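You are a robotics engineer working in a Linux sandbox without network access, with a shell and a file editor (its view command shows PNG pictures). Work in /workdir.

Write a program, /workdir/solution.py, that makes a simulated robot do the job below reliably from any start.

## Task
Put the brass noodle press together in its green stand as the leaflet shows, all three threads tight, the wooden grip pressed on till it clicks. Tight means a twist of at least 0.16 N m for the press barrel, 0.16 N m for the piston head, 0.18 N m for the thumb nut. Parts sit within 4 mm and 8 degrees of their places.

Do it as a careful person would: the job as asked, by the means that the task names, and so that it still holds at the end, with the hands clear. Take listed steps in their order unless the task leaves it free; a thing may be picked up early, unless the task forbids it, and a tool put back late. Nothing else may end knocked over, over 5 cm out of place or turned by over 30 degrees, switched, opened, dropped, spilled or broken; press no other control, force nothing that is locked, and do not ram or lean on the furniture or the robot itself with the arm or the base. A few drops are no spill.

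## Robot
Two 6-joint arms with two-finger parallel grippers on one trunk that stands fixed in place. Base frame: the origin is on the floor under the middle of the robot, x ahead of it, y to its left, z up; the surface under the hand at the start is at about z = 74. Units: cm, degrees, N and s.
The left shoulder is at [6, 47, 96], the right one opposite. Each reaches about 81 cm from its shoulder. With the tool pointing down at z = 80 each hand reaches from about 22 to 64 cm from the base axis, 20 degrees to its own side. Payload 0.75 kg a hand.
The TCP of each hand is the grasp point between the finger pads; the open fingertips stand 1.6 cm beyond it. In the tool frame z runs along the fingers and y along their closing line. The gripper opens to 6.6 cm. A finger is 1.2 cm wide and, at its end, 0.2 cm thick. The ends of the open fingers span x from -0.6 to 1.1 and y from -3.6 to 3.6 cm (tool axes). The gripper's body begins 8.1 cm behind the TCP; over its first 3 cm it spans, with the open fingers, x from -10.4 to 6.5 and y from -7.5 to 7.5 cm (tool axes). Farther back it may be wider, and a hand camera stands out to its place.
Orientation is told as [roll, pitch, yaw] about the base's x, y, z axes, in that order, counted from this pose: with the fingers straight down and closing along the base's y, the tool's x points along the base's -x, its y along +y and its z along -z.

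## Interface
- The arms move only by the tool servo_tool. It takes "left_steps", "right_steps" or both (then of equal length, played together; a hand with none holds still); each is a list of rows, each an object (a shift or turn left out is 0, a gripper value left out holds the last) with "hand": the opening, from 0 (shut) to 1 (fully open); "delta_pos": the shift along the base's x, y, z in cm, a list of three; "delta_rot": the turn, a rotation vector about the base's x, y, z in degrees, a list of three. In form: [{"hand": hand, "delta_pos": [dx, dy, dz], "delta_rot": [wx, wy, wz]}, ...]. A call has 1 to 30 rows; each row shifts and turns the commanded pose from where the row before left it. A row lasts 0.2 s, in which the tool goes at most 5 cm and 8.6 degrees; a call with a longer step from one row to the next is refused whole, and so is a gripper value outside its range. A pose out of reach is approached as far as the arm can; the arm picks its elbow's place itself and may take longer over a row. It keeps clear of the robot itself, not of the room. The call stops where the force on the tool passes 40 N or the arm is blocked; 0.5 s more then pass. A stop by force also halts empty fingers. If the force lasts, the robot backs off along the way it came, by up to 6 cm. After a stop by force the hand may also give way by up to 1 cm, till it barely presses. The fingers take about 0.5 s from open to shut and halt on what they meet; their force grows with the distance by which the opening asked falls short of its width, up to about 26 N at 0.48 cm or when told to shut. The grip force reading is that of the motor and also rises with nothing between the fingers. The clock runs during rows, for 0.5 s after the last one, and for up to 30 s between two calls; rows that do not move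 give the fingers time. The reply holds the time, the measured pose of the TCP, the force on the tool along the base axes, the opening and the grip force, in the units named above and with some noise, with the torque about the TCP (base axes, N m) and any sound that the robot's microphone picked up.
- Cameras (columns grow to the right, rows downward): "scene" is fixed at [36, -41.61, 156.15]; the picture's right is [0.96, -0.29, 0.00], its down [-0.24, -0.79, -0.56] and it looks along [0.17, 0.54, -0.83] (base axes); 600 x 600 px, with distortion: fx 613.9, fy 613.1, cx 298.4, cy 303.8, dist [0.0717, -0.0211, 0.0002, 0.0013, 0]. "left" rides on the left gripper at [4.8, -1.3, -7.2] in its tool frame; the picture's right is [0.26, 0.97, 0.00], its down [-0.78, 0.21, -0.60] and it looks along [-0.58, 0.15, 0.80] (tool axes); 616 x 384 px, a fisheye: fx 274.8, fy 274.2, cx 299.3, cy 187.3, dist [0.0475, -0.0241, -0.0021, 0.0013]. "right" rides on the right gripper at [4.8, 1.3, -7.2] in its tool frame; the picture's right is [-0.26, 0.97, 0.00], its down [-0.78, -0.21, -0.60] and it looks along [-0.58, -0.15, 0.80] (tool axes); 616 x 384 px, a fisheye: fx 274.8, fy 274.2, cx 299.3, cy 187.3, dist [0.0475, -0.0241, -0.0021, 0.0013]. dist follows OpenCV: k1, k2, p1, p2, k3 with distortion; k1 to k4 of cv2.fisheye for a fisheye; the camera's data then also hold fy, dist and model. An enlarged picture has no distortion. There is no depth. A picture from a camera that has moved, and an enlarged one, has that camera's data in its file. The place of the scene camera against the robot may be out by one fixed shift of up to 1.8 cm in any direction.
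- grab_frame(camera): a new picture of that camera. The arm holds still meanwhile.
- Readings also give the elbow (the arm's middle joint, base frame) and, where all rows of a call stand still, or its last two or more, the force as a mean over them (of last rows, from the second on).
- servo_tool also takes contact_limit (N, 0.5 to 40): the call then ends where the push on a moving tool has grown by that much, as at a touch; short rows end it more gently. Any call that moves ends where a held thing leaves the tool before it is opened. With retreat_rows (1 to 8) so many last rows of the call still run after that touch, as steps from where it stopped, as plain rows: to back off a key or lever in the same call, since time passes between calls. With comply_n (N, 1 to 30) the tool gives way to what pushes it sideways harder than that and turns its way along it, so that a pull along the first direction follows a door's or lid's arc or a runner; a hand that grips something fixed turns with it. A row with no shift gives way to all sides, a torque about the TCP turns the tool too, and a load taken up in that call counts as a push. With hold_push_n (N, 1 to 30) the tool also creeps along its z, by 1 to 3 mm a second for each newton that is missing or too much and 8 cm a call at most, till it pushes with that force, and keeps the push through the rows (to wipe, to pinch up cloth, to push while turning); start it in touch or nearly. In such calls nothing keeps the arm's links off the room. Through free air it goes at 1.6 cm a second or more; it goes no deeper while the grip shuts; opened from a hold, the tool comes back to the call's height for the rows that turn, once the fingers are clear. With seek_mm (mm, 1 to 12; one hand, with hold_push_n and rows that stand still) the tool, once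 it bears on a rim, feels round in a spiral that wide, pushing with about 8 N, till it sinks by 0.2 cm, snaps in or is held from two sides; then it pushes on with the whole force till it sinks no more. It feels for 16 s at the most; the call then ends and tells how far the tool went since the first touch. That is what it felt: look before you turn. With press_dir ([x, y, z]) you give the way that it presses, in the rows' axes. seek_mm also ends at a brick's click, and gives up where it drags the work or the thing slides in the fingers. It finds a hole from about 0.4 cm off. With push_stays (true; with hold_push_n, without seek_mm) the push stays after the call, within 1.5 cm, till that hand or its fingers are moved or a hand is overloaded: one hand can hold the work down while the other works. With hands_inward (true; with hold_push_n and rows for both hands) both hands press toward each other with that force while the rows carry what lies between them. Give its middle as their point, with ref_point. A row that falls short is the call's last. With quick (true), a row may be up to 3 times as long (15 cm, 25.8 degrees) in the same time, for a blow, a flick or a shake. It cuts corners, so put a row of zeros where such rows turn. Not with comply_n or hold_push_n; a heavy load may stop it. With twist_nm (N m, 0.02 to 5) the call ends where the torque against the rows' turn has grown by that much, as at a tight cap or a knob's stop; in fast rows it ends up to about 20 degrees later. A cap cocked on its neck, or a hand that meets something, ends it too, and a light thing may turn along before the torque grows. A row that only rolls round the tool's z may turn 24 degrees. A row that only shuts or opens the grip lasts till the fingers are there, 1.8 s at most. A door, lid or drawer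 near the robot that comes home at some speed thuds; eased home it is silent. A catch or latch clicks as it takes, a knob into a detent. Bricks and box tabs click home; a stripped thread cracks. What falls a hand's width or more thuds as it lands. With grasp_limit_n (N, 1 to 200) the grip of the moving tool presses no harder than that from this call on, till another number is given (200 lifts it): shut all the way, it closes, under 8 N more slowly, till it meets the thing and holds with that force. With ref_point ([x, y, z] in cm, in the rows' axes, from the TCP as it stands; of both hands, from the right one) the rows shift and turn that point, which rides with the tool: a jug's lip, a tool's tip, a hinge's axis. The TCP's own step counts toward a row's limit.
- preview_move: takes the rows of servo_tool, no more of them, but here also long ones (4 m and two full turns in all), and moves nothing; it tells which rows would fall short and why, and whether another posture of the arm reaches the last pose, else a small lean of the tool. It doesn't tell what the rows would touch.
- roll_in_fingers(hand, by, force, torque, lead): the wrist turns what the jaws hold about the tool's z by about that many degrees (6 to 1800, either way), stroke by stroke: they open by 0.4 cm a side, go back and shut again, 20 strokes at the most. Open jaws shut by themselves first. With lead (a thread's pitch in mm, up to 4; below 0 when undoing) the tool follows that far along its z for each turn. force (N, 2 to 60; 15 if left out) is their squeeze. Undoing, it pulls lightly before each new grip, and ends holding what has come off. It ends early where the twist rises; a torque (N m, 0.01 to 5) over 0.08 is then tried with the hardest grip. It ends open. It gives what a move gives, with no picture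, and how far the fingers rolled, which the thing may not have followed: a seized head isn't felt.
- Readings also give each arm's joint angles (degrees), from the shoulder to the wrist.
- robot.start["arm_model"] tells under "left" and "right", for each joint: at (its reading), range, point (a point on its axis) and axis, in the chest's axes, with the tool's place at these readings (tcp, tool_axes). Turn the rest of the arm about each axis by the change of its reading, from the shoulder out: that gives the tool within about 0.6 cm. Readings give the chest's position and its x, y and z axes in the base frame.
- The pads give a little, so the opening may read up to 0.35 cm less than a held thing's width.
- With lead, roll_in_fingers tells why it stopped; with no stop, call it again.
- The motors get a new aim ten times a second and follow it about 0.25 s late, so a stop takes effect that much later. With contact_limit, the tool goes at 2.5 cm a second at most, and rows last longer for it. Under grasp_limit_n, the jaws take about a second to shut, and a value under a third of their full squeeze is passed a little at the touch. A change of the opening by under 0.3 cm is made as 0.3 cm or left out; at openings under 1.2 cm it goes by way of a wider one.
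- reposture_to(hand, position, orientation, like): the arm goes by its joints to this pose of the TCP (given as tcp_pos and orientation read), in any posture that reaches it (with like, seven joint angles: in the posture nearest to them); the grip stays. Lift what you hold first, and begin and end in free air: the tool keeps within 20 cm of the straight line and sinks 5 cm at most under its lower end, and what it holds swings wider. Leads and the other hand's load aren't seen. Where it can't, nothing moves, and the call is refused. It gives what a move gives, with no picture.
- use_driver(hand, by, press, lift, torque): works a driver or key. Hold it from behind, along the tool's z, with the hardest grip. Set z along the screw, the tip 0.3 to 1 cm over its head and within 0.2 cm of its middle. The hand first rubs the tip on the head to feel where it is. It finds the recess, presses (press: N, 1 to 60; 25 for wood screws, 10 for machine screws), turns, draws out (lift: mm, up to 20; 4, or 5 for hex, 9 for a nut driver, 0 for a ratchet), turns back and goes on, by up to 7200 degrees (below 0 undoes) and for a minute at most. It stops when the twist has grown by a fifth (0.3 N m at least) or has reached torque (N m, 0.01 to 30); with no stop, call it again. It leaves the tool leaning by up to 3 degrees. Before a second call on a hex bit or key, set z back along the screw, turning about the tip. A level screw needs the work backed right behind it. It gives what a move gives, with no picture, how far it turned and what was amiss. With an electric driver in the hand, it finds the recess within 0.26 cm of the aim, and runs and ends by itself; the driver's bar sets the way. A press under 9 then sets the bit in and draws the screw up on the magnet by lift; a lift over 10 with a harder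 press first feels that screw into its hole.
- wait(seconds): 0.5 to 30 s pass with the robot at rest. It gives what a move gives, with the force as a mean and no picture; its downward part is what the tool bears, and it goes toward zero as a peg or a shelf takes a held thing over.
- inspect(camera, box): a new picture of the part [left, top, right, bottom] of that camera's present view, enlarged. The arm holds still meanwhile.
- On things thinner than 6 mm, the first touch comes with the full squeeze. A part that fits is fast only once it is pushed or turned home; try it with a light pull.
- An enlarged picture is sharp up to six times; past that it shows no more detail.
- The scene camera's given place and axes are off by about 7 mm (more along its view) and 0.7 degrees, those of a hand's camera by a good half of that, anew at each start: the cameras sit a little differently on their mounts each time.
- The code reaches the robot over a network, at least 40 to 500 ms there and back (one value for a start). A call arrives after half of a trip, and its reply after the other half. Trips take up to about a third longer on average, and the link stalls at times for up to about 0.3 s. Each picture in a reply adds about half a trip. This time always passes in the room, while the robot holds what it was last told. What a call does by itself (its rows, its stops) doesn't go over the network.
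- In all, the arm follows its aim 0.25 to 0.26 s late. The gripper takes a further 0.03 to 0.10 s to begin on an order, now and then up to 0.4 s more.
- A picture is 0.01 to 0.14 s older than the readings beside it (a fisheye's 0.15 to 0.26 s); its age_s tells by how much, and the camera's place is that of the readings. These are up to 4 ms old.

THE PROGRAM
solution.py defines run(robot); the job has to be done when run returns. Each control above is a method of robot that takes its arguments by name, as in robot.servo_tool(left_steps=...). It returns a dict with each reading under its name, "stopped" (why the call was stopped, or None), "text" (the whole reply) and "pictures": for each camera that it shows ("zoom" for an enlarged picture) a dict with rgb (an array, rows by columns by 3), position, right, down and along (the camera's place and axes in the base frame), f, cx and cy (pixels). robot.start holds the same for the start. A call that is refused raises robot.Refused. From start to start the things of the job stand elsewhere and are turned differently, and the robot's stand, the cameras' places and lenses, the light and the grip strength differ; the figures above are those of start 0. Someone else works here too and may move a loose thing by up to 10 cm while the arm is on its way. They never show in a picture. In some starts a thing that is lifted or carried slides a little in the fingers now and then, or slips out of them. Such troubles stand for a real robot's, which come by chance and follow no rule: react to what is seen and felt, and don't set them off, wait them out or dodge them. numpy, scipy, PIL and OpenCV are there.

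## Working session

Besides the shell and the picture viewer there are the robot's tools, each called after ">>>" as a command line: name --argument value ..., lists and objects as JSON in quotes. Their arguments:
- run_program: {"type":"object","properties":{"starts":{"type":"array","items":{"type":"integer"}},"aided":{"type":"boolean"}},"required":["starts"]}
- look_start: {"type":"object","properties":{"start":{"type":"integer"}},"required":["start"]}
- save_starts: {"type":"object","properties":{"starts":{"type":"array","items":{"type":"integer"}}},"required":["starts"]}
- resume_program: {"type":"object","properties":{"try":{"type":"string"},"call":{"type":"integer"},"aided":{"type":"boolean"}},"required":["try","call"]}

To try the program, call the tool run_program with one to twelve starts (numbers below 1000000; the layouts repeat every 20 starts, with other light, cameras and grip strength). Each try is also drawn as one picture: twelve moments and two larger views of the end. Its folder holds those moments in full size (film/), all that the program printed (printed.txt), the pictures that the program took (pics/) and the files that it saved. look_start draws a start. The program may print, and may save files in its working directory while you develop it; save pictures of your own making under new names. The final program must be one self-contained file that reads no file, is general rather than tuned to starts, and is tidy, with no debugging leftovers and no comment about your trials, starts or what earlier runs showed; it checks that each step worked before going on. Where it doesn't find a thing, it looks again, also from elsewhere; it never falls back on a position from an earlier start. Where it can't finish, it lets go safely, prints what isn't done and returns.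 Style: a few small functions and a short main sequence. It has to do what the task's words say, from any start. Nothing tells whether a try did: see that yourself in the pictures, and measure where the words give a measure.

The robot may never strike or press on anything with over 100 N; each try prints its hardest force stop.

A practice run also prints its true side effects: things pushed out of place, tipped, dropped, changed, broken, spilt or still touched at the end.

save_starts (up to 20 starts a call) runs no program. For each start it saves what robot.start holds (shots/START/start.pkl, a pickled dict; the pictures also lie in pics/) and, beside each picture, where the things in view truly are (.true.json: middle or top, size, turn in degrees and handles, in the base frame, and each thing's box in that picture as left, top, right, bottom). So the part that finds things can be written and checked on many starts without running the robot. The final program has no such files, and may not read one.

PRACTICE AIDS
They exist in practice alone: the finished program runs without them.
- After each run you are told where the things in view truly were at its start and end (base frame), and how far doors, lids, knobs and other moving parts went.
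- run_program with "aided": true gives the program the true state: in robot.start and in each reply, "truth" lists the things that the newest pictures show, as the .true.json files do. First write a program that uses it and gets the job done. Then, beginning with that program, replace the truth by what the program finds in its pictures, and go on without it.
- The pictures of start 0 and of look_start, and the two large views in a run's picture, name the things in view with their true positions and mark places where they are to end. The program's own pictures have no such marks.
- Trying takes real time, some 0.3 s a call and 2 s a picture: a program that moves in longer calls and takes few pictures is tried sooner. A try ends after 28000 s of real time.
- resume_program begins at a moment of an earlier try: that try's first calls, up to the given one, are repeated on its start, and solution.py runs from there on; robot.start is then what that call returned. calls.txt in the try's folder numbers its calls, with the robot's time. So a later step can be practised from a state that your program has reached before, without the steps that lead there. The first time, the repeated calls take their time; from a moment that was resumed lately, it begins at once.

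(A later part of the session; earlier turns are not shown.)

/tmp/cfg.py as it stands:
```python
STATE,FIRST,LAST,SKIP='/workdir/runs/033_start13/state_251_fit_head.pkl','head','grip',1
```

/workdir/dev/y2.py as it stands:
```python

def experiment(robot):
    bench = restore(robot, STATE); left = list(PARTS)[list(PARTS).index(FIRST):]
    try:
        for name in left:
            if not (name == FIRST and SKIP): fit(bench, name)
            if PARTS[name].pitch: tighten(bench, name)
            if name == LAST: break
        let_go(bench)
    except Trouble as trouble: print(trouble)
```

View /workdir/runs/035_start13/film.png

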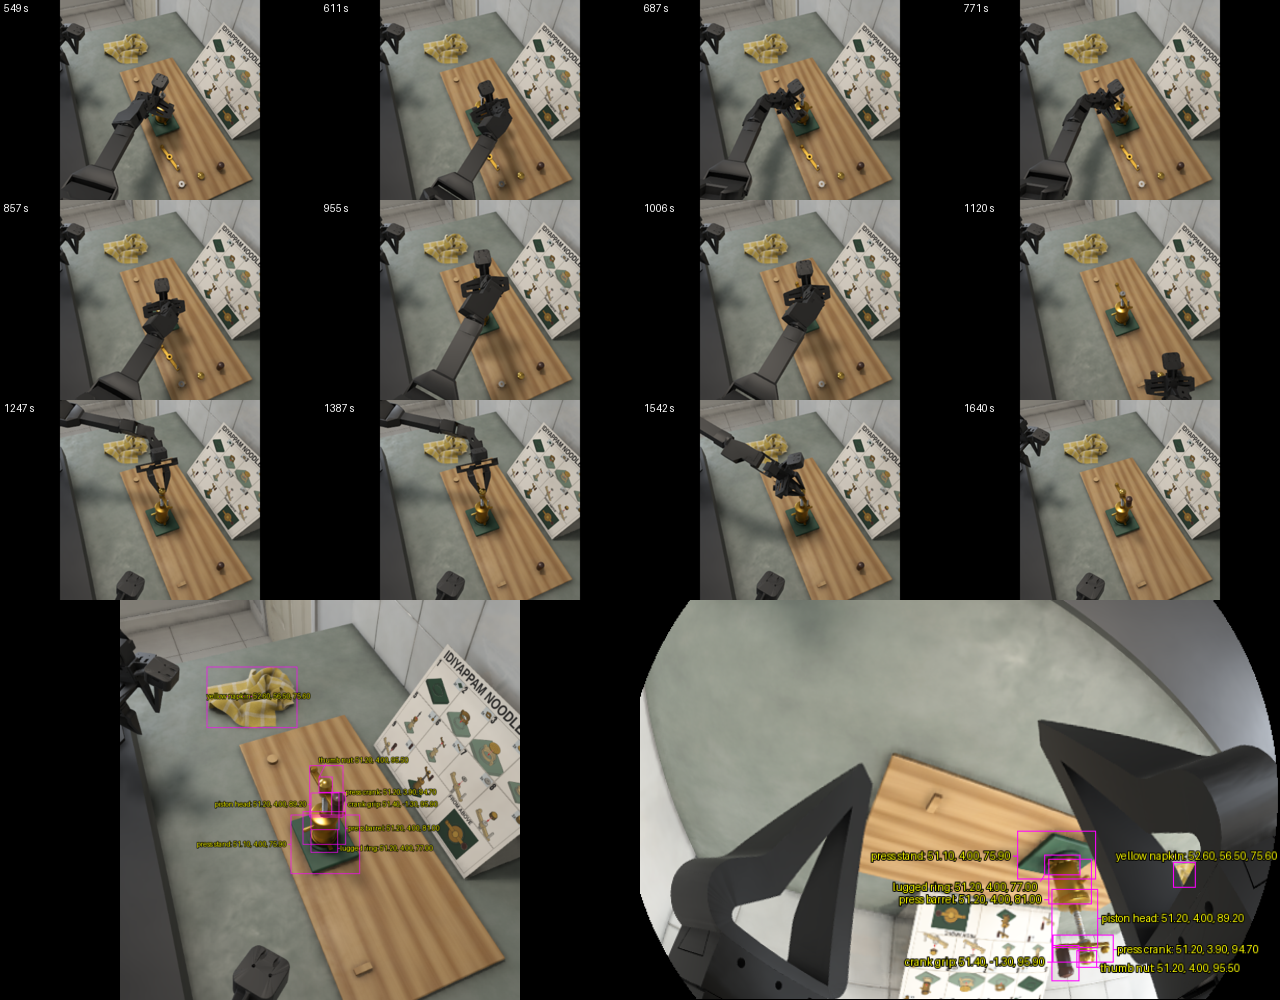

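```bash
cd /workdir && ls && cat mk.sh res.sh && wc -l src/*.py && cat src/a_geo.py src/b_arm.py
```

```text
__pycache__
dev
mk.sh
pics
res.sh
runs
shots
solution.py
src
start0
tools
#!/bin/sh
# mk.sh [extra files]: builds solution.py from src, with development hooks if any file is named
cd /workdir; cat src/*.py "$@" > solution.py; python3 -m py_compile solution.py
#!/bin/sh
# res.sh statefile first last skipfit
cd /workdir; echo "STATE,FIRST,LAST,SKIP='/workdir/$1','$2','$3',${4:-0}" > /tmp/cfg.py; ./mk.sh dev/wrap.py /tmp/cfg.py dev/y2.py
   68 src/a_geo.py
  153 src/b_arm.py
  140 src/c_shapes.py
  112 src/d_see.py
  213 src/e_bench.py
  300 src/f_job.py
  986 total
"""Puts the noodle press together. Lengths are in cm, angles in degrees, poses are 4 x 4 matrices."""
from dataclasses import dataclass
from itertools import product

import cv2
import numpy as np
from numpy.linalg import inv, norm, solve
from scipy.optimize import least_squares
from scipy.spatial import ConvexHull
from scipy.spatial.transform import Rotation

UP = np.array([0.0, 0.0, 1.0])
DOWNWARD = np.diag([-1.0, 1.0, -1.0])
TABLE = 74.0


class Trouble(Exception):
    """A step could not be done."""


# ---------------------------------------------------------------- poses

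def pose(place=(0, 0, 0), turn=(0, 0, 0)):
    T = np.eye(4)
    T[:3, :3], T[:3, 3] = cv2.Rodrigues(np.radians(np.array(turn, float)))[0], place
    return T


def turn_of(T):
    return Rotation.from_matrix(T[:3, :3]).as_rotvec(degrees=True)


def gap(A, B):
    """The shift and the turn, in the outer axes, that lead from pose A to pose B."""
    return np.r_[B[:3, 3] - A[:3, 3], turn_of(B @ inv(A))]


def moved(T, step):
    return pose(T[:3, 3] + step[:3], step[3:]) @ pose(-T[:3, 3]) @ T


def raised(T, dz):
    return pose(UP * dz) @ T


def apply(T, points):
    return np.asarray(points) @ T[:3, :3].T + T[:3, 3]


def unit(v):
    return v / np.maximum(norm(v, axis=-1, keepdims=True), 1e-9)


def wrap(angle, period=360):
    return (angle + period / 2) % period - period / 2


def bearing(v):
    return np.degrees(np.arctan2(v[1], v[0]))


def tilt_of(T):
    return np.degrees(np.arccos(np.clip(T[2, 2], -1, 1)))


def leaning(point, lean, heading, back=0.0):
    """A hand pose whose fingers lean from plumb towards heading, with the TCP short of point by back."""
    return pose(point, UP * heading) @ pose(turn=(0, 180 - lean, 0)) @ pose((0, 0, -back))


# ---------------------------------------------------------------- the arms

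class Arm:
    """One arm, steered in true coordinates: joint offsets, sag and joint friction are allowed for."""

    JOINTS = [0, 1, 3, 4, 5, 6]
    PLAY = np.array([0.2, 0.8, 0.5, 0.15, 0.2, 0.15])  # how far friction lets a joint trail its aim

    def __init__(self, robot, side):
        self.robot, self.side = robot, side
        model, chest = robot.start["arm_model"][side], np.array(robot.start["chest position"])
        self.rest = np.array(model["at"])[self.JOINTS]
        self.points = np.array(model["point"])[self.JOINTS] + chest
        self.axes = unit(np.array(model["axis"])[self.JOINTS])
        self.tool = pose(model["tcp"] + chest, turn_of(np.array(model["tool_axes"]).T))
        self.offset = np.zeros(6)                       # true joint angles minus their readings
        self.sag = np.zeros(6)                          # aims minus readings, friction aside
        self.take(robot.start)
        self.aim = self.q
        self.camera = Camera(robot, side, self)

    def __getitem__(self, reading):
        return np.array(self.reply[f"{self.side}_{reading}"])

    def take(self, reply):
        self.reply = reply
        T = pose(self["tcp_pos"])
        T[:3, :3] = Rotation.from_euler("xyz", self["orientation"], degrees=True).as_matrix() @ DOWNWARD
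        self.q = self.ik(T, self["joint angles"][self.JOINTS])

    @property
    def pose(self):
        return self.fk(self.q + self.offset)

    def fk(self, q, jacobian=False, along=0):
        T, axes, points = np.eye(4), [], []
        for axis, point, angle in zip(self.axes, self.points, q - self.rest):
            axes.append(T[:3, :3] @ axis)
            points.append(apply(T, point))
            turn = pose(point, axis * angle)
            turn[:3, 3] = apply(turn, -point)
            T = T @ turn
        T = T @ self.tool @ pose((0, 0, along))
        return (T, np.c_[np.radians(np.cross(axes, T[:3, 3] - points)), axes].T) if jacobian else T

    def ik(self, T, q):
        """The joint angles near q for pose T; if it is out of reach, they come with a straight elbow."""
        q = np.array(q, float)
        for _ in range(25):
            now, J = self.fk(q, True)
            miss = gap(now, T)
            if norm(miss) < 1e-3:
                return q
            step = solve(J.T @ J + 1e-4 * np.eye(6), J.T @ miss)
            q += step / max(1, np.abs(step).max() / 20)
            q[2] = max(q[2], 10)
        return q * (1, 1, 0, 1, 1, 1)

    def reach(self, T, q):
        """The joint readings near q for a true pose, which is drawn in towards the shoulder if it lies too far out."""
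        inward = unit(self.points[1] - T[:3, 3]) * (1, 1, 0)
        for pull in np.arange(0, 15, 0.5):
            found = self.ik(pose(inward * pull) @ T, q + self.offset) - self.offset
            if found[1] < 69 and found[2] > 23:
                return found
        raise Trouble(f"the {self.side} arm cannot reach {T[:3, 3].round()}")

    def facing(self, point):
        return bearing(point - self.points[1])

    def ease(self, T):
        """How many degrees a pose leaves to the nearest joint limit, a straight elbow or a straight wrist."""
        q = self.ik(T, [self.facing(apply(T, (0, 0, -20))) * self.axes[0, 2], 30, 80, 0, 45, 0])
        q = wrap(q if wrap(q[4]) > 0 else q * [1, 1, 1, 1, -1, 1] + [0, 0, 0, 180, 0, 180])
        return min(69 - q[1], q[2] - 23, 125 - abs(q[3]), q[4] - 10, 120 - q[4], 165 - abs(q[5]))

    def send(self, aims, hand=None, **options):
        """Plays rows through the given joint aims and lets the arm come to rest; tells whether all of them ran."""
        poses, rows = [self.fk(q) for q in (self.aim, *aims, aims[-1], aims[-1])], []
        for step in map(gap, poses, poses[1:]):
            count = int(max(norm(step[:3]) / 4.8, norm(step[3:]) / 8.4)) + 1
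            row = {"delta_pos": (step[:3] / count).tolist(), "delta_rot": (step[3:] / count).tolist()}
            rows += [row if hand is None else {**row, "hand": hand}] * count
        for first in range(0, len(rows), 30):
            self.take(self.robot.servo_tool(**{f"{self.side}_steps": rows[first:first + 30]}, **options))
            if self.reply["stopped"] or "out of reach" in self.reply["text"]:
                self.aim = self.q + self.sag
                return False
        self.aim = aims[-1]
        return True

    def follow(self, path, **options):
        """Goes through true poses, leading each joint by its friction."""
        q, aims, lead = self.q, [], self.aim - self.q - self.sag
        for A, B in zip((self.pose, *path), path):
            way = gap(A, B)
            count = int(max(norm(way[:3]) / 2.5, norm(way[3:]) / 6.5)) + 1
            for i in range(count):
                step = self.reach(moved(A, way * (i + 1) / count), q) - q
                q, lead = q + step, np.clip(lead + 4 * step, -self.PLAY, self.PLAY)
                aims.append(q + self.sag + lead)
        return self.send(aims, **options)

    def go(self, *path):
        """A move through free air, which also shows how far the joints sag."""
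        if not self.follow(path):
            raise Trouble(f"the {self.side} arm was stopped: {self.reply['stopped'] or 'out of reach'}")
        self.sag = np.clip(self.sag, self.aim - self.q - self.PLAY, self.aim - self.q + self.PLAY)

    def shift(self, *shifts):
        """Aims at each of these shifts from the present aim in turn, without any turn of the hand."""
        aims = [self.ik(pose(shift) @ self.fk(self.aim), self.aim) for shift in shifts]
        if not all(q[2] for q in aims):
            raise Trouble(f"the {self.side} arm is at the end of its reach")
        if not self.send(aims):
            raise Trouble(f"the {self.side} arm was stopped: {self.reply['stopped'] or 'out of reach'}")

    def miss(self, T, point):
        """What is missing for a point that rides with the hand to be where pose T puts it."""
        return point - apply(self.pose @ inv(T), point)

    def settle(self, T, point, within):
        """Brings the hand to T. Each correction swings out and comes down anew, so that friction always acts alike."""
        if norm(gap(self.pose, T)[:3]) > 1 or norm(gap(self.pose, T)[3:]) > 1.5:
            self.go(raised(T, 1))
        for _ in range(7):
            miss = self.miss(T, point)
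            if norm(miss[:2]) < within and abs(miss[2]) < 0.25:
                return
            wrist = self.fk(self.q, True, -20)[1][:3, :3]
            aside, out = wrist[:, 0] * 0.8, wrist @ (np.sign(solve(wrist, UP)) * (0, 3, 2.5))
            self.shift(*[miss + (out + aside) * k for k in (0.5, 1, 1)],
                       *[miss + out * k for k in (0.8, 0.6, 0.4, 0.25, 0.12, 0.05, 0)])

    def lower(self, T, point):
        """Sinks straight down to T in short steps, or till something holds the hand up; returns what is left."""
        lost, start = 0.0, self.miss(T, point)
        miss = start
        while miss[2] < -0.07 and lost < 0.5 + 1.5 * (miss[2] - start[2] < 0.3):
            steer = 0.5 * (norm(miss[:2]) > 0.08 and lost < 0.15)
            step = np.r_[miss[:2] * steer, np.clip(0.6 * miss[2], -0.7, -0.15)]
            self.shift(step / 2, step)
            before, miss = miss[2], self.miss(T, point)
            lost = 0 if miss[2] - before > -0.6 * step[2] else lost + before - step[2] - miss[2]
        if lost > 0.3:
            self.shift(UP * lost)
        return -miss[2]

    def grip(self, width):
        self.send([self.aim], hand=width / 6.6)
        return float(self["opening"])
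```

```bash
cd /workdir && cat src/c_shapes.py src/d_see.py
```

```text
# ---------------------------------------------------------------- shapes

SPACING = 0.12


def line(a, b):
    """Points along a straight edge, each followed by the edge's direction."""
    count = int(norm(b - a) / SPACING + 0.5)
    return np.c_[a + np.outer((np.arange(count) + 0.5) / max(count, 1), b - a), np.tile(unit(b - a), (count, 1))]


class Lathe:
    """A turned body: an outline of (radius, height) pairs swept round an upright axis that stands at x."""

    def __init__(self, *outline, x=0.0, slot=0.0):
        self.outline, self.foot, self.slot = np.array(outline, float), np.array([x, 0, 0]), slot
        self.sides = np.roll(self.outline, -1, 0) - self.outline

    def edges(self, eye):
        eye, found = eye - self.foot, []
        for (r, z), side, last in zip(self.outline, self.sides, np.roll(self.sides, 1, 0)):
            angles = np.linspace(0, 2 * np.pi, int(2 * np.pi * r / SPACING), endpoint=False)
            out = np.c_[np.cos(angles), np.sin(angles), 0 * angles]
            before, after = (dz * (out @ eye - r) > dr * (eye[2] - z) for dr, dz in (last, side))
            shows = (before != after) | (before & (unit(side) @ unit(last) < 0.5))
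            found.append(np.c_[r * out + z * UP, -out[:, 1], out[:, 0], out[:, 2]][shows])
            cosine = (r + side[0] / side[1] * (eye[2] - z)) / norm(eye[:2]) if side[1] > 0 else 1
            for sign in (1, -1) if abs(cosine) < 1 else ():
                angle = np.arctan2(eye[1], eye[0]) + sign * np.arccos(cosine)
                plane = np.array([[np.cos(angle), np.sin(angle), 0], UP])
                found.append(line((r, z) @ plane, ((r, z) + side) @ plane))
        found = np.vstack(found)
        return found[np.abs(found[:, 1]) >= self.slot] + np.r_[self.foot, 0, 0, 0]

    def hides(self, eye, points):
        (x, y, z), (dx, dy, dz) = (points - self.foot).T, unit(eye - points).T
        (radius, base), (widening, rise) = self.outline.T[..., None], self.sides.T[..., None]
        rise = np.where(rise == 0, 1e-4, rise)
        r, dr = radius + widening / rise * (z - base), widening / rise * dz
        a, b, c = dx * dx + dy * dy - dr * dr, x * dx + y * dy - r * dr, x * x + y * y - r * r
        with np.errstate(all="ignore"):
            hits = (np.sqrt(b * b - a * c) * [[[1]], [[-1]]] - b) / a
            return ((hits > 0.05) & (np.abs((z + hits * dz - base) / rise - 0.5) <= 0.5)).any((0, 1))


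class Block:
    """A convex body round the given corners, grown by a rounded skin. Edges under shade are lost in its shadow."""

    def __init__(self, corners, skin=0.0, shade=-np.inf):
        self.hull, self.skin, self.shade = ConvexHull(list(corners)), skin, shade

    def edges(self, eye):
        hull, found = self.hull, [np.zeros((0, 6))]
        facing = hull.equations @ np.r_[eye, 1] > 0
        for face, corner in zip(*np.nonzero(facing[:, None] & ~facing[hull.neighbors])):
            a, b = hull.points[np.delete(hull.simplices[face], corner)]
            out = unit(np.cross(b - a, eye - a))
            out *= self.skin * np.sign(out @ (a - hull.points.mean(0)))
            found.append(line(a + out, b + out))
        found = np.vstack(found)
        return found[found[:, 2] > self.shade]

    def hides(self, eye, points):
        normals, offsets = self.hull.equations[:, :3], self.hull.equations[:, 3] - 0.6 * self.skin
        slope = unit(eye - points) @ normals.T + 1e-9
        crossing = -(points @ normals.T + offsets) / slope
        return np.where(slope > 0, crossing, np.inf).min(1) > np.where(slope < 0, crossing, 0).max(1)

    def distance(self, points):
        return (points @ self.hull.equations[:, :3].T + self.hull.equations[:, 3]).max(1) - self.skin


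def bar(xs, ys, zs, skin=0.0, shade=-np.inf):
    return Block(product(*[(low + skin, high - skin) for low, high in (xs, ys, zs)]), skin, shade)


def gripper(opening):
    """The fingers, the rail behind them, the camera and the housing opposite it, in the tool's axes."""
    sections = [((-0.45, 0.65), (0, 0.2), 1.6), ((-2.4, 2.1), (0.5, 2.4), -3.5), ((-3, 3), (0.7, 2.9), -6)]
    fingers = [Block(((x, side * (opening / 2 + y), z) for xs, ys, z in sections for x, y in product(xs, ys)), 0.1)
               for side in (1, -1)]
    return fingers + [bar((-2.9, 2.9), (-7.5, 7.5), (-20, -6.8)), bar((3, 6.6), (-2.6, 2.6), (-8.8, -6.4), 1),
                      bar((-10.4, 0), (-3, 3), (-14, -8.1))]


SHAPES = {
    "stand": [Lathe((3.08, 1.4), (3.69, 1.4), (3.69, 2.11), (3.08, 2.11), slot=0.8),
              bar((-6.98, 6.98), (-5.48, 5.48), (0.18, 1.4), 0.38, 0.7)],
    "barrel": [Lathe((2.36, 0), (2.48, 0), (2.48, 8.47), (2.36, 8.47))],
    "head": [Lathe((0, 0), (2.05, 0), (2.05, 0.61), (0.6, 0.61), (0.6, 1.62), (2.89, 1.62), (2.89, 2.84), (1.09, 2.99),
                   (0.95, 4.2), (0.6, 4.2), (0.6, 9.38), (1.2, 9.8), (1.2, 10.1), (0.5, 10.1), (0.5, 11.33),
                   (0.3, 11.63), (0.3, 12.73), (0.19, 12.9), (0, 12.9))],
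    "ring": [Lathe((2, 0), (2.88, 0), (2.88, 1.5), (2.62, 1.5), (2.62, 0.23), (2, 0.23)),
             bar((2.7, 3.97), (-0.43, 0.43), (0, 1.2), 0.08), bar((-3.97, -2.7), (-0.43, 0.43), (0, 1.2), 0.08)],
    "disc": [Lathe((0, 0), (2.4, 0), (2.4, 0.21), (0, 0.21))],
    "crank": [Lathe((0.53, 0), (1.13, 0), (1.13, 1.5), (0.53, 1.5)),
              bar((0.8, 6), (-0.6, 0.6), (0, 0.8), 0.1), bar((-6, -0.8), (-0.6, 0.6), (0, 0.8), 0.1),
              Lathe((0, 0.8), (0.4, 0.8), (0.4, 3.37), (0.28, 3.7), (0, 3.7), x=5.2),
              Lathe((0, 0.8), (0.58, 0.8), (0.77, 1.07), (0.8, 1.46), (0.5, 1.92), (0, 2), x=-5.2)],
    "grip": [Lathe((0, 0), (1.02, 0), (1.056, 2.99), (1.244, 3.58), (1.05, 4.19), (0, 4.4))],
    "nut": [Lathe((0, 0), (1.275, 0), (1.275, 1.2), (0.89, 1.6), (0.29, 1.77), (0, 1.78))],
    "washer": [Lathe((0.353, 0), (1.082, 0), (1.082, 0.3), (0.353, 0.3))],
    "block": [bar((-1.7, 1.7), (-0.4, 0.4), (0, 0.8), 0.05)],
}


class Thing:
    """A shape at a pose that is known to within doubt, a covariance of shifts and turns in its own axes."""

    def __init__(self, name, T, *spread):
        self.name, self.solids, self.hand = name, SHAPES[name], None
        self.pose, self.doubt = T, np.zeros((6, 6))
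        self.loosen(*spread)

    @property
    def pose(self):
        return self.hand.pose @ self.local if self.hand else self.local

    @pose.setter
    def pose(self, T):
        self.local = inv(self.hand.pose) @ T if self.hand else T

    @property
    def spread(self):
        return np.sqrt(self.doubt.diagonal()[:3].max())

    def ride(self, hand):
        self.origin = self.pose
        self.hand, self.pose = hand, self.origin

    def loosen(self, across, up, tilt, yaw=0.01):
        self.doubt = self.doubt + np.diag(np.square([across, across, up, tilt, tilt, yaw]))

    def outline(self, first=0):
        """Points all round the thing's solids from the given one on, in the base frame."""
        eyes = np.array([(90, 40, 70), (-90, -40, 70), (-40, 90, 70), (0.1, 0, 90)])
        edges = [solid.edges(eye)[::3] for solid in self.solids[first:] for eye in eyes]
        return apply(self.pose, np.vstack([np.zeros((0, 6)), *edges])[:, :3])


# ---------------------------------------------------------------- seeing

def camera_pose(picture):
    return pose(picture["position"], turn_of(np.array([picture[axis] for axis in ("right", "down", "along")]).T))


def sample(image, pixels):
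    pixels = np.float32(pixels)
    return cv2.remap(image, pixels[..., 0], pixels[..., 1], cv2.INTER_LINEAR)


class View:
    """An enlarged picture with its camera's true pose. Screens are (solid, pose) pairs that may hide things."""

    def __init__(self, picture, T, screens=()):
        self.pose, self.screens = T, list(screens)
        self.focal, self.centre = picture["f"], np.array([picture["cx"], picture["cy"]])
        self.image = cv2.GaussianBlur(np.float32(picture["rgb"]), (0, 0), 0.9)

    def pixels(self, points):
        seen = apply(inv(self.pose), points)
        return seen[..., :2] / np.maximum(seen[..., 2:], 0.1) * self.focal + self.centre

    def scale(self, T):
        """Pixels per cm at a pose."""
        return self.focal / max(apply(inv(self.pose), T[:3, 3])[2], 1)

    def inside(self, pixels, margin=3):
        return ((pixels > margin) & (pixels < np.array(self.image.shape[1::-1]) - margin - 1)).all(-1)

    def edges(self, solids, T, screens=()):
        """The edge points of solids at pose T that nothing hides, in their own axes, and their normals in the picture."""
        eye = self.pose[:3, 3]
        found = np.vstack([solid.edges(apply(inv(T), eye)) for solid in solids])
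        for solid, S in [(solid, T) for solid in solids] + list(screens):
            found = found[~solid.hides(apply(inv(S), eye), apply(inv(S) @ T, found[:, :3]))]
        along = self.pixels(apply(T, found[:, :3] + 0.01 * found[:, 3:])) - self.pixels(apply(T, found[:, :3]))
        return found[:, :3], unit(along[:, ::-1] * [1, -1])

    def grain(self, T, size=0.06):
        """For each pixel, how clearly an edge runs through it, as a vector at twice its angle; for things near T."""
        blur = max(1.2, size * self.scale(T))
        image = cv2.GaussianBlur(np.log(self.image + 25), (0, 0), blur)
        gx, gy = (cv2.Sobel(image, -1, *order) * blur / 8 for order in ((1, 0), (0, 1)))
        return np.dstack([(gx * gx - gy * gy).sum(2), (2 * gx * gy).sum(2)]) / ((gx * gx + gy * gy).sum(2) + 0.04 ** 2)[..., None]

    def agreement(self, grain, points, normals):
        """How well edge points (..., n, 3) agree with the picture: 1 at best, about 0 by chance."""
        wanted = np.c_[normals[:, 0] ** 2 - normals[:, 1] ** 2, 2 * normals.prod(1)]
        found = sample(grain, self.pixels(points).reshape(-1, len(normals), 2))
        return found.reshape(len(found), -1) @ wanted.ravel() / (len(normals) + 3)

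    def agrees(self, grain, solids, T):
        points, normals = self.edges(solids, T, self.screens)
        return self.agreement(grain, apply(T, points), normals)[0] if len(points) else 0.0

    def crossings(self, pixels, normals, reach):
        """Offsets and strengths of the picture's edges along the normals through the given pixels."""
        steps = np.arange(-reach - 2, reach + 3)
        rays = pixels[:, None] + steps[:, None] * normals[:, None]
        profile = np.mean([sample(self.image, rays + side * normals[:, None, ::-1] * [1, -1]) for side in (-2, 0, 2)], 0)
        slope = norm(profile[:, 2:] - profile[:, :-2], axis=2)
        left, middle, right = slope[:, :-2], slope[:, 1:-1], slope[:, 2:]
        peak = (middle > left) & (middle >= right) & self.inside(rays[:, 2:-2])
        contrast = (middle / (norm(profile[:, 2:-2], axis=2) + 40)) ** 2
        offsets = steps[2:-2] + peak * (left - right) / np.minimum(2 * (left + right) - 4 * middle, -1e-6)
        return offsets, peak * contrast / (contrast + 0.08 ** 2)


def search(view, grain, thing, solids):
    """The likely shift of a thing that brings its solids into best agreement with the picture: (agreement, pose)."""
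    T = thing.pose
    points, normals = view.edges(solids, T, view.screens)
    if len(points) < 20:
        return 0.0, T
    every = len(points) // 100 + 1
    doubt = T[:3, :3] @ thing.doubt[:3, :3] @ T[:3, :3].T
    sideways = np.linalg.svd([T[:3, 3] - view.pose[:3, 3]])[2][1:]
    spread = sideways @ doubt @ sideways.T
    reach = 3 * np.sqrt(np.diag(spread))
    step = max(2 / view.scale(T), 0.04, reach.max() / 35)
    grid = np.array(list(product(*[step * np.arange(-n, n + 1) for n in (reach // step)])))
    odds = (grid @ inv(spread) * grid).sum(1)
    shifts = grid[odds < 9] @ inv(spread) @ sideways @ doubt
    scores = view.agreement(grain, apply(T, points[::every]) + shifts[:, None], normals[::every])
    best = np.argmax(scores - 0.004 * odds[odds < 9])
    return scores[best], pose(shifts[best]) @ T


def refine(view, thing, T):
    """Draws a thing from pose T onto the picture's edges, weighed against what was known: (pose, doubt, match)."""
    scale, prior = view.scale(T), inv(thing.doubt)
    finest = np.hypot(0.9, 0.012 * scale)
    nudges = [pose(step[:3], step[3:]) for step in np.eye(6) * 1e-3]
    for blur in np.geomspace(2 * finest + (0.06 + 0.2 * thing.spread) * scale, finest, 8):
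        points, normals = view.edges(thing.solids, T, view.screens)
        pixels = view.pixels(apply(T, points))
        points, normals, pixels = (a[view.inside(pixels)] for a in (points, normals, pixels))
        if len(points) < 20:
            return T, thing.doubt, 0.0
        J = np.array([((view.pixels(apply(T @ N, points)) - pixels) * normals).sum(1) for N in nudges]).T * 1e3
        offsets, strengths = view.crossings(pixels, normals, int(3 * blur + 1))
        known, step = gap(np.eye(4), inv(T) @ thing.pose), np.zeros(6)
        for _ in range(5):
            shares = strengths * np.exp(-0.5 * ((offsets - (J @ step)[:, None]) / blur) ** 2)
            weights = 0.25 / blur ** 2 / (shares.sum(1) + 0.15)
            information = prior + J.T * weights * shares.sum(1) @ J
            step = solve(information, prior @ known + J.T * weights @ (shares * offsets).sum(1))
        T = T @ pose(step[:3], step[3:])
    return T, inv(information), shares.max(1).sum() / (len(points) + 10)
```

```bash
cd /workdir && cat src/e_bench.py
```

```text
class Camera:
    """A camera, fixed or on an arm, with its true mount as far as that is known."""

    def __init__(self, robot, name, arm=None):
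        self.robot, self.name, self.arm, self.lens = robot, name, arm, robot.start["pictures"][name]
        self.given = (inv(arm.pose) if arm else np.eye(4)) @ camera_pose(self.lens)
        self.mount = self.given

    @property
    def pose(self):
        return self.arm.pose @ self.mount if self.arm else self.mount

    def box(self, points, margin):
        """A square part of the picture that shows the points with a margin in cm, as far as they are in view."""
        seen, size = apply(inv(self.pose), points), np.array(self.lens["rgb"].shape[1::-1])
        angles = np.arctan2(norm(seen[:, :2], axis=1), seen[:, 2])[:, None]
        radii = angles if self.lens["model"] == "fisheye" else np.tan(np.minimum(angles, 1.4))
        pixels = unit(seen[:, :2]) * radii * self.lens["f"] * (1 + 0.05 * angles ** 2) + (self.lens["cx"], self.lens["cy"])
        margin = margin * self.lens["f"] / norm(seen.mean(0))
        low, high = np.clip(pixels.min(0) - margin, 0, size), np.clip(pixels.max(0) + margin, 0, size)
        half = np.clip((high - low).max(), 80, size.min()) / 2
        middle = np.clip((low + high) / 2, half, size - half)
        return np.round([*(middle - half), *(middle + half)]).astype(int).tolist()

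    def view(self, box):
        picture = self.robot.inspect(camera=self.name, box=box)["pictures"]["zoom"]
        if not self.arm:
            return View(picture, self.pose)
        self.arm.q = self.arm.ik(camera_pose(picture) @ inv(self.given), self.arm.q)
        return View(picture, self.pose, [(finger, self.arm.pose) for finger in gripper(self.arm["opening"])[:2]])


# ---------------------------------------------------------------- finding things

class Bench:
    """The two arms, the fixed camera and all that is known of the things."""

    def __init__(self, robot):
        self.arms, self.scene = [Arm(robot, "left"), Arm(robot, "right")], Camera(robot, "scene")
        self.things, self.spots = {}, None

    def __getitem__(self, name):
        return self.things[name]

    def others(self, name):
        return [thing for thing in self.things.values() if thing.name != name]

    def ceiling(self):
        """The height of the tallest thing that stands on the bench, or may stand there."""
        tops = [thing.outline()[:, 2].max() for thing in self.things.values() if not thing.hand]
        return max(*tops, self["stand"].pose[2, 3] + 13)

    def look(self, camera, name, *slack):
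        """Looks for a thing near where it is thought to be, allowing for slack; tells whether it is there."""
        thing = self[name]
        thing.loosen(*slack)
        view = camera.view(camera.box(thing.outline(), 0.6 + 3 * thing.spread))
        view.screens += [(solid, other.pose) for other in self.others(name) for solid in other.solids]
        _, T = search(view, view.grain(thing.pose, 0.04 + 0.12 * thing.spread), thing, thing.solids)
        T, doubt, match = refine(view, thing, T)
        if match > 0.3:
            thing.pose, thing.doubt = T, doubt
        return match > 0.3


def best_turn(view, grain, solids, T):
    turns = [T @ pose(turn=UP * yaw) for yaw in range(0, 360 if len(solids) > 1 else 1, 3)]
    return max(turns, key=lambda S: view.agrees(grain, solids, S))


def find(name, sights):
    """The best fit for a shape at any turn, among sights of (view, its grain, places in it); None if none is good."""
    solids, fits = SHAPES[name], []
    guesses = [(*search(view, grain, Thing(name, pose(spot), 1.5, 0.1, 0.1), solids[:1]), view, grain)
               for view, grain, spots in sights for spot in spots]
    for _, T, view, grain in sorted(guesses, key=lambda guess: -guess[0])[:8]:
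        thing = Thing(name, best_turn(view, grain, solids, T), 1, 0.6, 0.2, 3 if len(solids) > 1 else 0.01)
        thing.pose, thing.doubt, _ = refine(view, thing, thing.pose)
        fits.append((view.agrees(grain, solids, thing.pose), thing))
    agreement, thing = max(fits, key=lambda fit: fit[0])
    return thing if agreement > 0.45 else None


def overhead(camera):
    """The table as seen by a camera, redrawn from above at 1 cm a pixel: (places, shares of red, green and blue)."""
    places = np.dstack(np.meshgrid(np.arange(20.0, 85), np.arange(-60.0, 61), TABLE + 1.5))
    view = camera.view(camera.box(places.reshape(-1, 3), 0))
    colours = sample(view.image, view.pixels(places))
    return places, colours / (colours.sum(2, keepdims=True) + 10)


def largest_patch(mask):
    mask = cv2.morphologyEx(np.uint8(mask), cv2.MORPH_OPEN, np.ones((4, 4)))
    count, labels = cv2.connectedComponents(mask)
    return (labels == max(range(1, count), key=lambda label: (labels == label).sum(), default=-1))


def find_stand(bench, camera):
    """Finds the green stand, and the places on and round the wooden board where the parts may be."""
    places, shares = overhead(camera)
    red, green, blue = np.moveaxis(shares, 2, 0)
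    felt, wood = largest_patch(green - red > 0.05), largest_patch(red - blue > 0.13)
    if not felt.any() or not wood.any():
        return False
    middle = places[felt].mean(0) - UP
    view = camera.view(camera.box(middle + np.vstack([np.eye(3), -np.eye(3)]), 13))
    stand = find("stand", [(view, view.grain(pose(middle)), [middle])])
    if stand:
        stand.pose = stand.pose @ pose(turn=UP * 180 * (stand.pose[1, 0] > 0))
        board = cv2.fillConvexPoly(np.zeros(wood.shape), cv2.convexHull(cv2.findNonZero(np.uint8(wood))), 1)
        bench.things["stand"], bench.spots = stand, places[::6, ::6][cv2.dilate(board, np.ones((9, 9)))[::6, ::6] > 0]
    return bool(stand)


def lookout(bench, arm, point, lean=10, swing=0, rise=0):
    """An easy hand pose, clear above all things and leaning at least so far, from which the camera sees point."""
    for lean in range(lean, 50, 4):
        T = leaning(point, lean, arm.facing(point) + swing) @ pose(-arm.camera.given[:3, 3])
        ray = T[:3, :3] @ (-0.22, 0, 1)
        T = pose(ray * (bench.ceiling() + 4 + rise - T[2, 3]) / ray[2]) @ T
        if arm.ease(T) > 18:
            break
    return T


def travel(bench, arm, T):
    """Takes a hand to pose T by way of a height at which it and its load clear all things."""
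    hanging = [arm.pose[2, 3] - thing.pose[2, 3] for thing in bench.things.values() if thing.hand is arm]
    height = bench.ceiling() + 1.5 + max([2, *hanging])
    arm.go(*[raised(S, max(height - S[2, 3], 0)) for S in (arm.pose, T)], T)


def park(bench, arm):
    side = np.sign(arm.points[1, 1])
    T = leaning((25, 32 * side, 97), 5, -40 * side)
    if norm(gap(arm.pose, T)[:3]) > 4:
        travel(bench, arm, T)


def take_turn(bench, arm):
    park(bench, bench.arms[arm is bench.arms[0]])
    return arm


def overlook(bench, point, rise=0):
    """Brings the nearer hand to where it looks down on point as steeply as it can; returns that arm."""
    arm = take_turn(bench, min(bench.arms, key=lambda arm: norm(point - arm.points[1])))
    travel(bench, arm, lookout(bench, arm, point, rise=rise))
    return arm


def sights(bench, by_hand):
    """Pictures of the board, piece by piece, from the fixed camera or from the hands."""
    for strip in np.array_split(bench.spots[np.argsort(bench.spots[:, 1])], 4):
        for spots in np.array_split(strip[np.argsort(strip[:, 0])], 2):
            spots, camera = np.c_[spots[:, :2], np.full(len(spots), bench["stand"].pose[2, 3])], bench.scene
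            if by_hand:
                camera = overlook(bench, spots.mean(0), 6).camera
            view = camera.view(camera.box(np.vstack([spots, spots + 8 * UP]), 6))
            yield view, view.grain(pose(spots.mean(0))), spots


def blank(view, grain, thing):
    """Wipes a known thing off a picture's grain, so that it is not taken for another."""
    for solid in thing.solids:
        edges = solid.edges(apply(inv(thing.pose), view.pose[:3, 3]))[:, :3]
        hull = cv2.convexHull(np.int32(view.pixels(apply(thing.pose, edges))))
        cv2.drawContours(grain, [hull], 0, (0, 0), cv2.FILLED)
        cv2.drawContours(grain, [hull], 0, (0, 0), int(0.3 * view.scale(thing.pose)) + 1)


def survey(bench, names, by_hand=False):
    """Looks over the whole board for the named parts, the plainest first."""
    for arm in () if by_hand else bench.arms:
        park(bench, arm)
    seen = list(sights(bench, by_hand))
    for name in [name for name in SHAPES if name in names]:
        for (view, grain, _), thing in product(seen, bench.others(name)):
            blank(view, grain, thing)
        if thing := find(name, seen):
            bench.things[name] = thing


# ---------------------------------------------------------------- calibration

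def calibrate(bench):
    """Finds the arms' joint offsets, the cameras' mounts and the stand's pose from views of the stand."""
    stand, shots, x = bench["stand"], [], np.zeros(28)
    rough = pose(stand.pose[:3, 3], UP * bearing(stand.pose[:, 0]))
    likely = np.r_[np.tile(np.repeat([2.5, 0.4, 0.4], [6, 3, 3]), 2), 1.2, 1.2, 1, 1.5]

    def misfit(x):
        for arm, own in zip(bench.arms, x[:24].reshape(2, 12)):
            arm.offset, arm.camera.mount = own[:6], pose(own[6:9], own[9:]) @ arm.camera.given
        stand.pose = rough @ pose(x[24:27], UP * x[27])
        errors = [gap(arm.fk(q + arm.offset) @ arm.camera.mount @ seen, stand.pose) for arm, q, seen in shots]
        return np.r_[np.ravel(errors / np.repeat([0.04, 0.15], 3)), x / likely]

    for arm in bench.arms:
        slack, count = (1.5, 1.5, 3, 3), len(shots)
        take_turn(bench, arm)
        for lean, swing, rise in [(18, 0, 12), (18, 0, 0), (22, 45, 0), (42, 50, 0), (40, 0, 10), (42, -50, 0), (22, -45, 0)]:
            travel(bench, arm, lookout(bench, arm, stand.pose[:3, 3], lean, swing, rise))
            if bench.look(arm.camera, "stand", *slack):
                shots.append((arm, arm.q, inv(arm.camera.pose) @ stand.pose))
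                x = least_squares(misfit, x, x_scale=likely, ftol=1e-2, method="lm").x
                misfit(x)
                slack = (0.8, 0.8, 2, 2)
        if len(shots) < count + 5:
            raise Trouble(f"the {arm.side} camera does not see the stand")
    bench.scene.mount = pose(stand.pose[:3, 3] - rough[:3, 3]) @ bench.scene.mount
```

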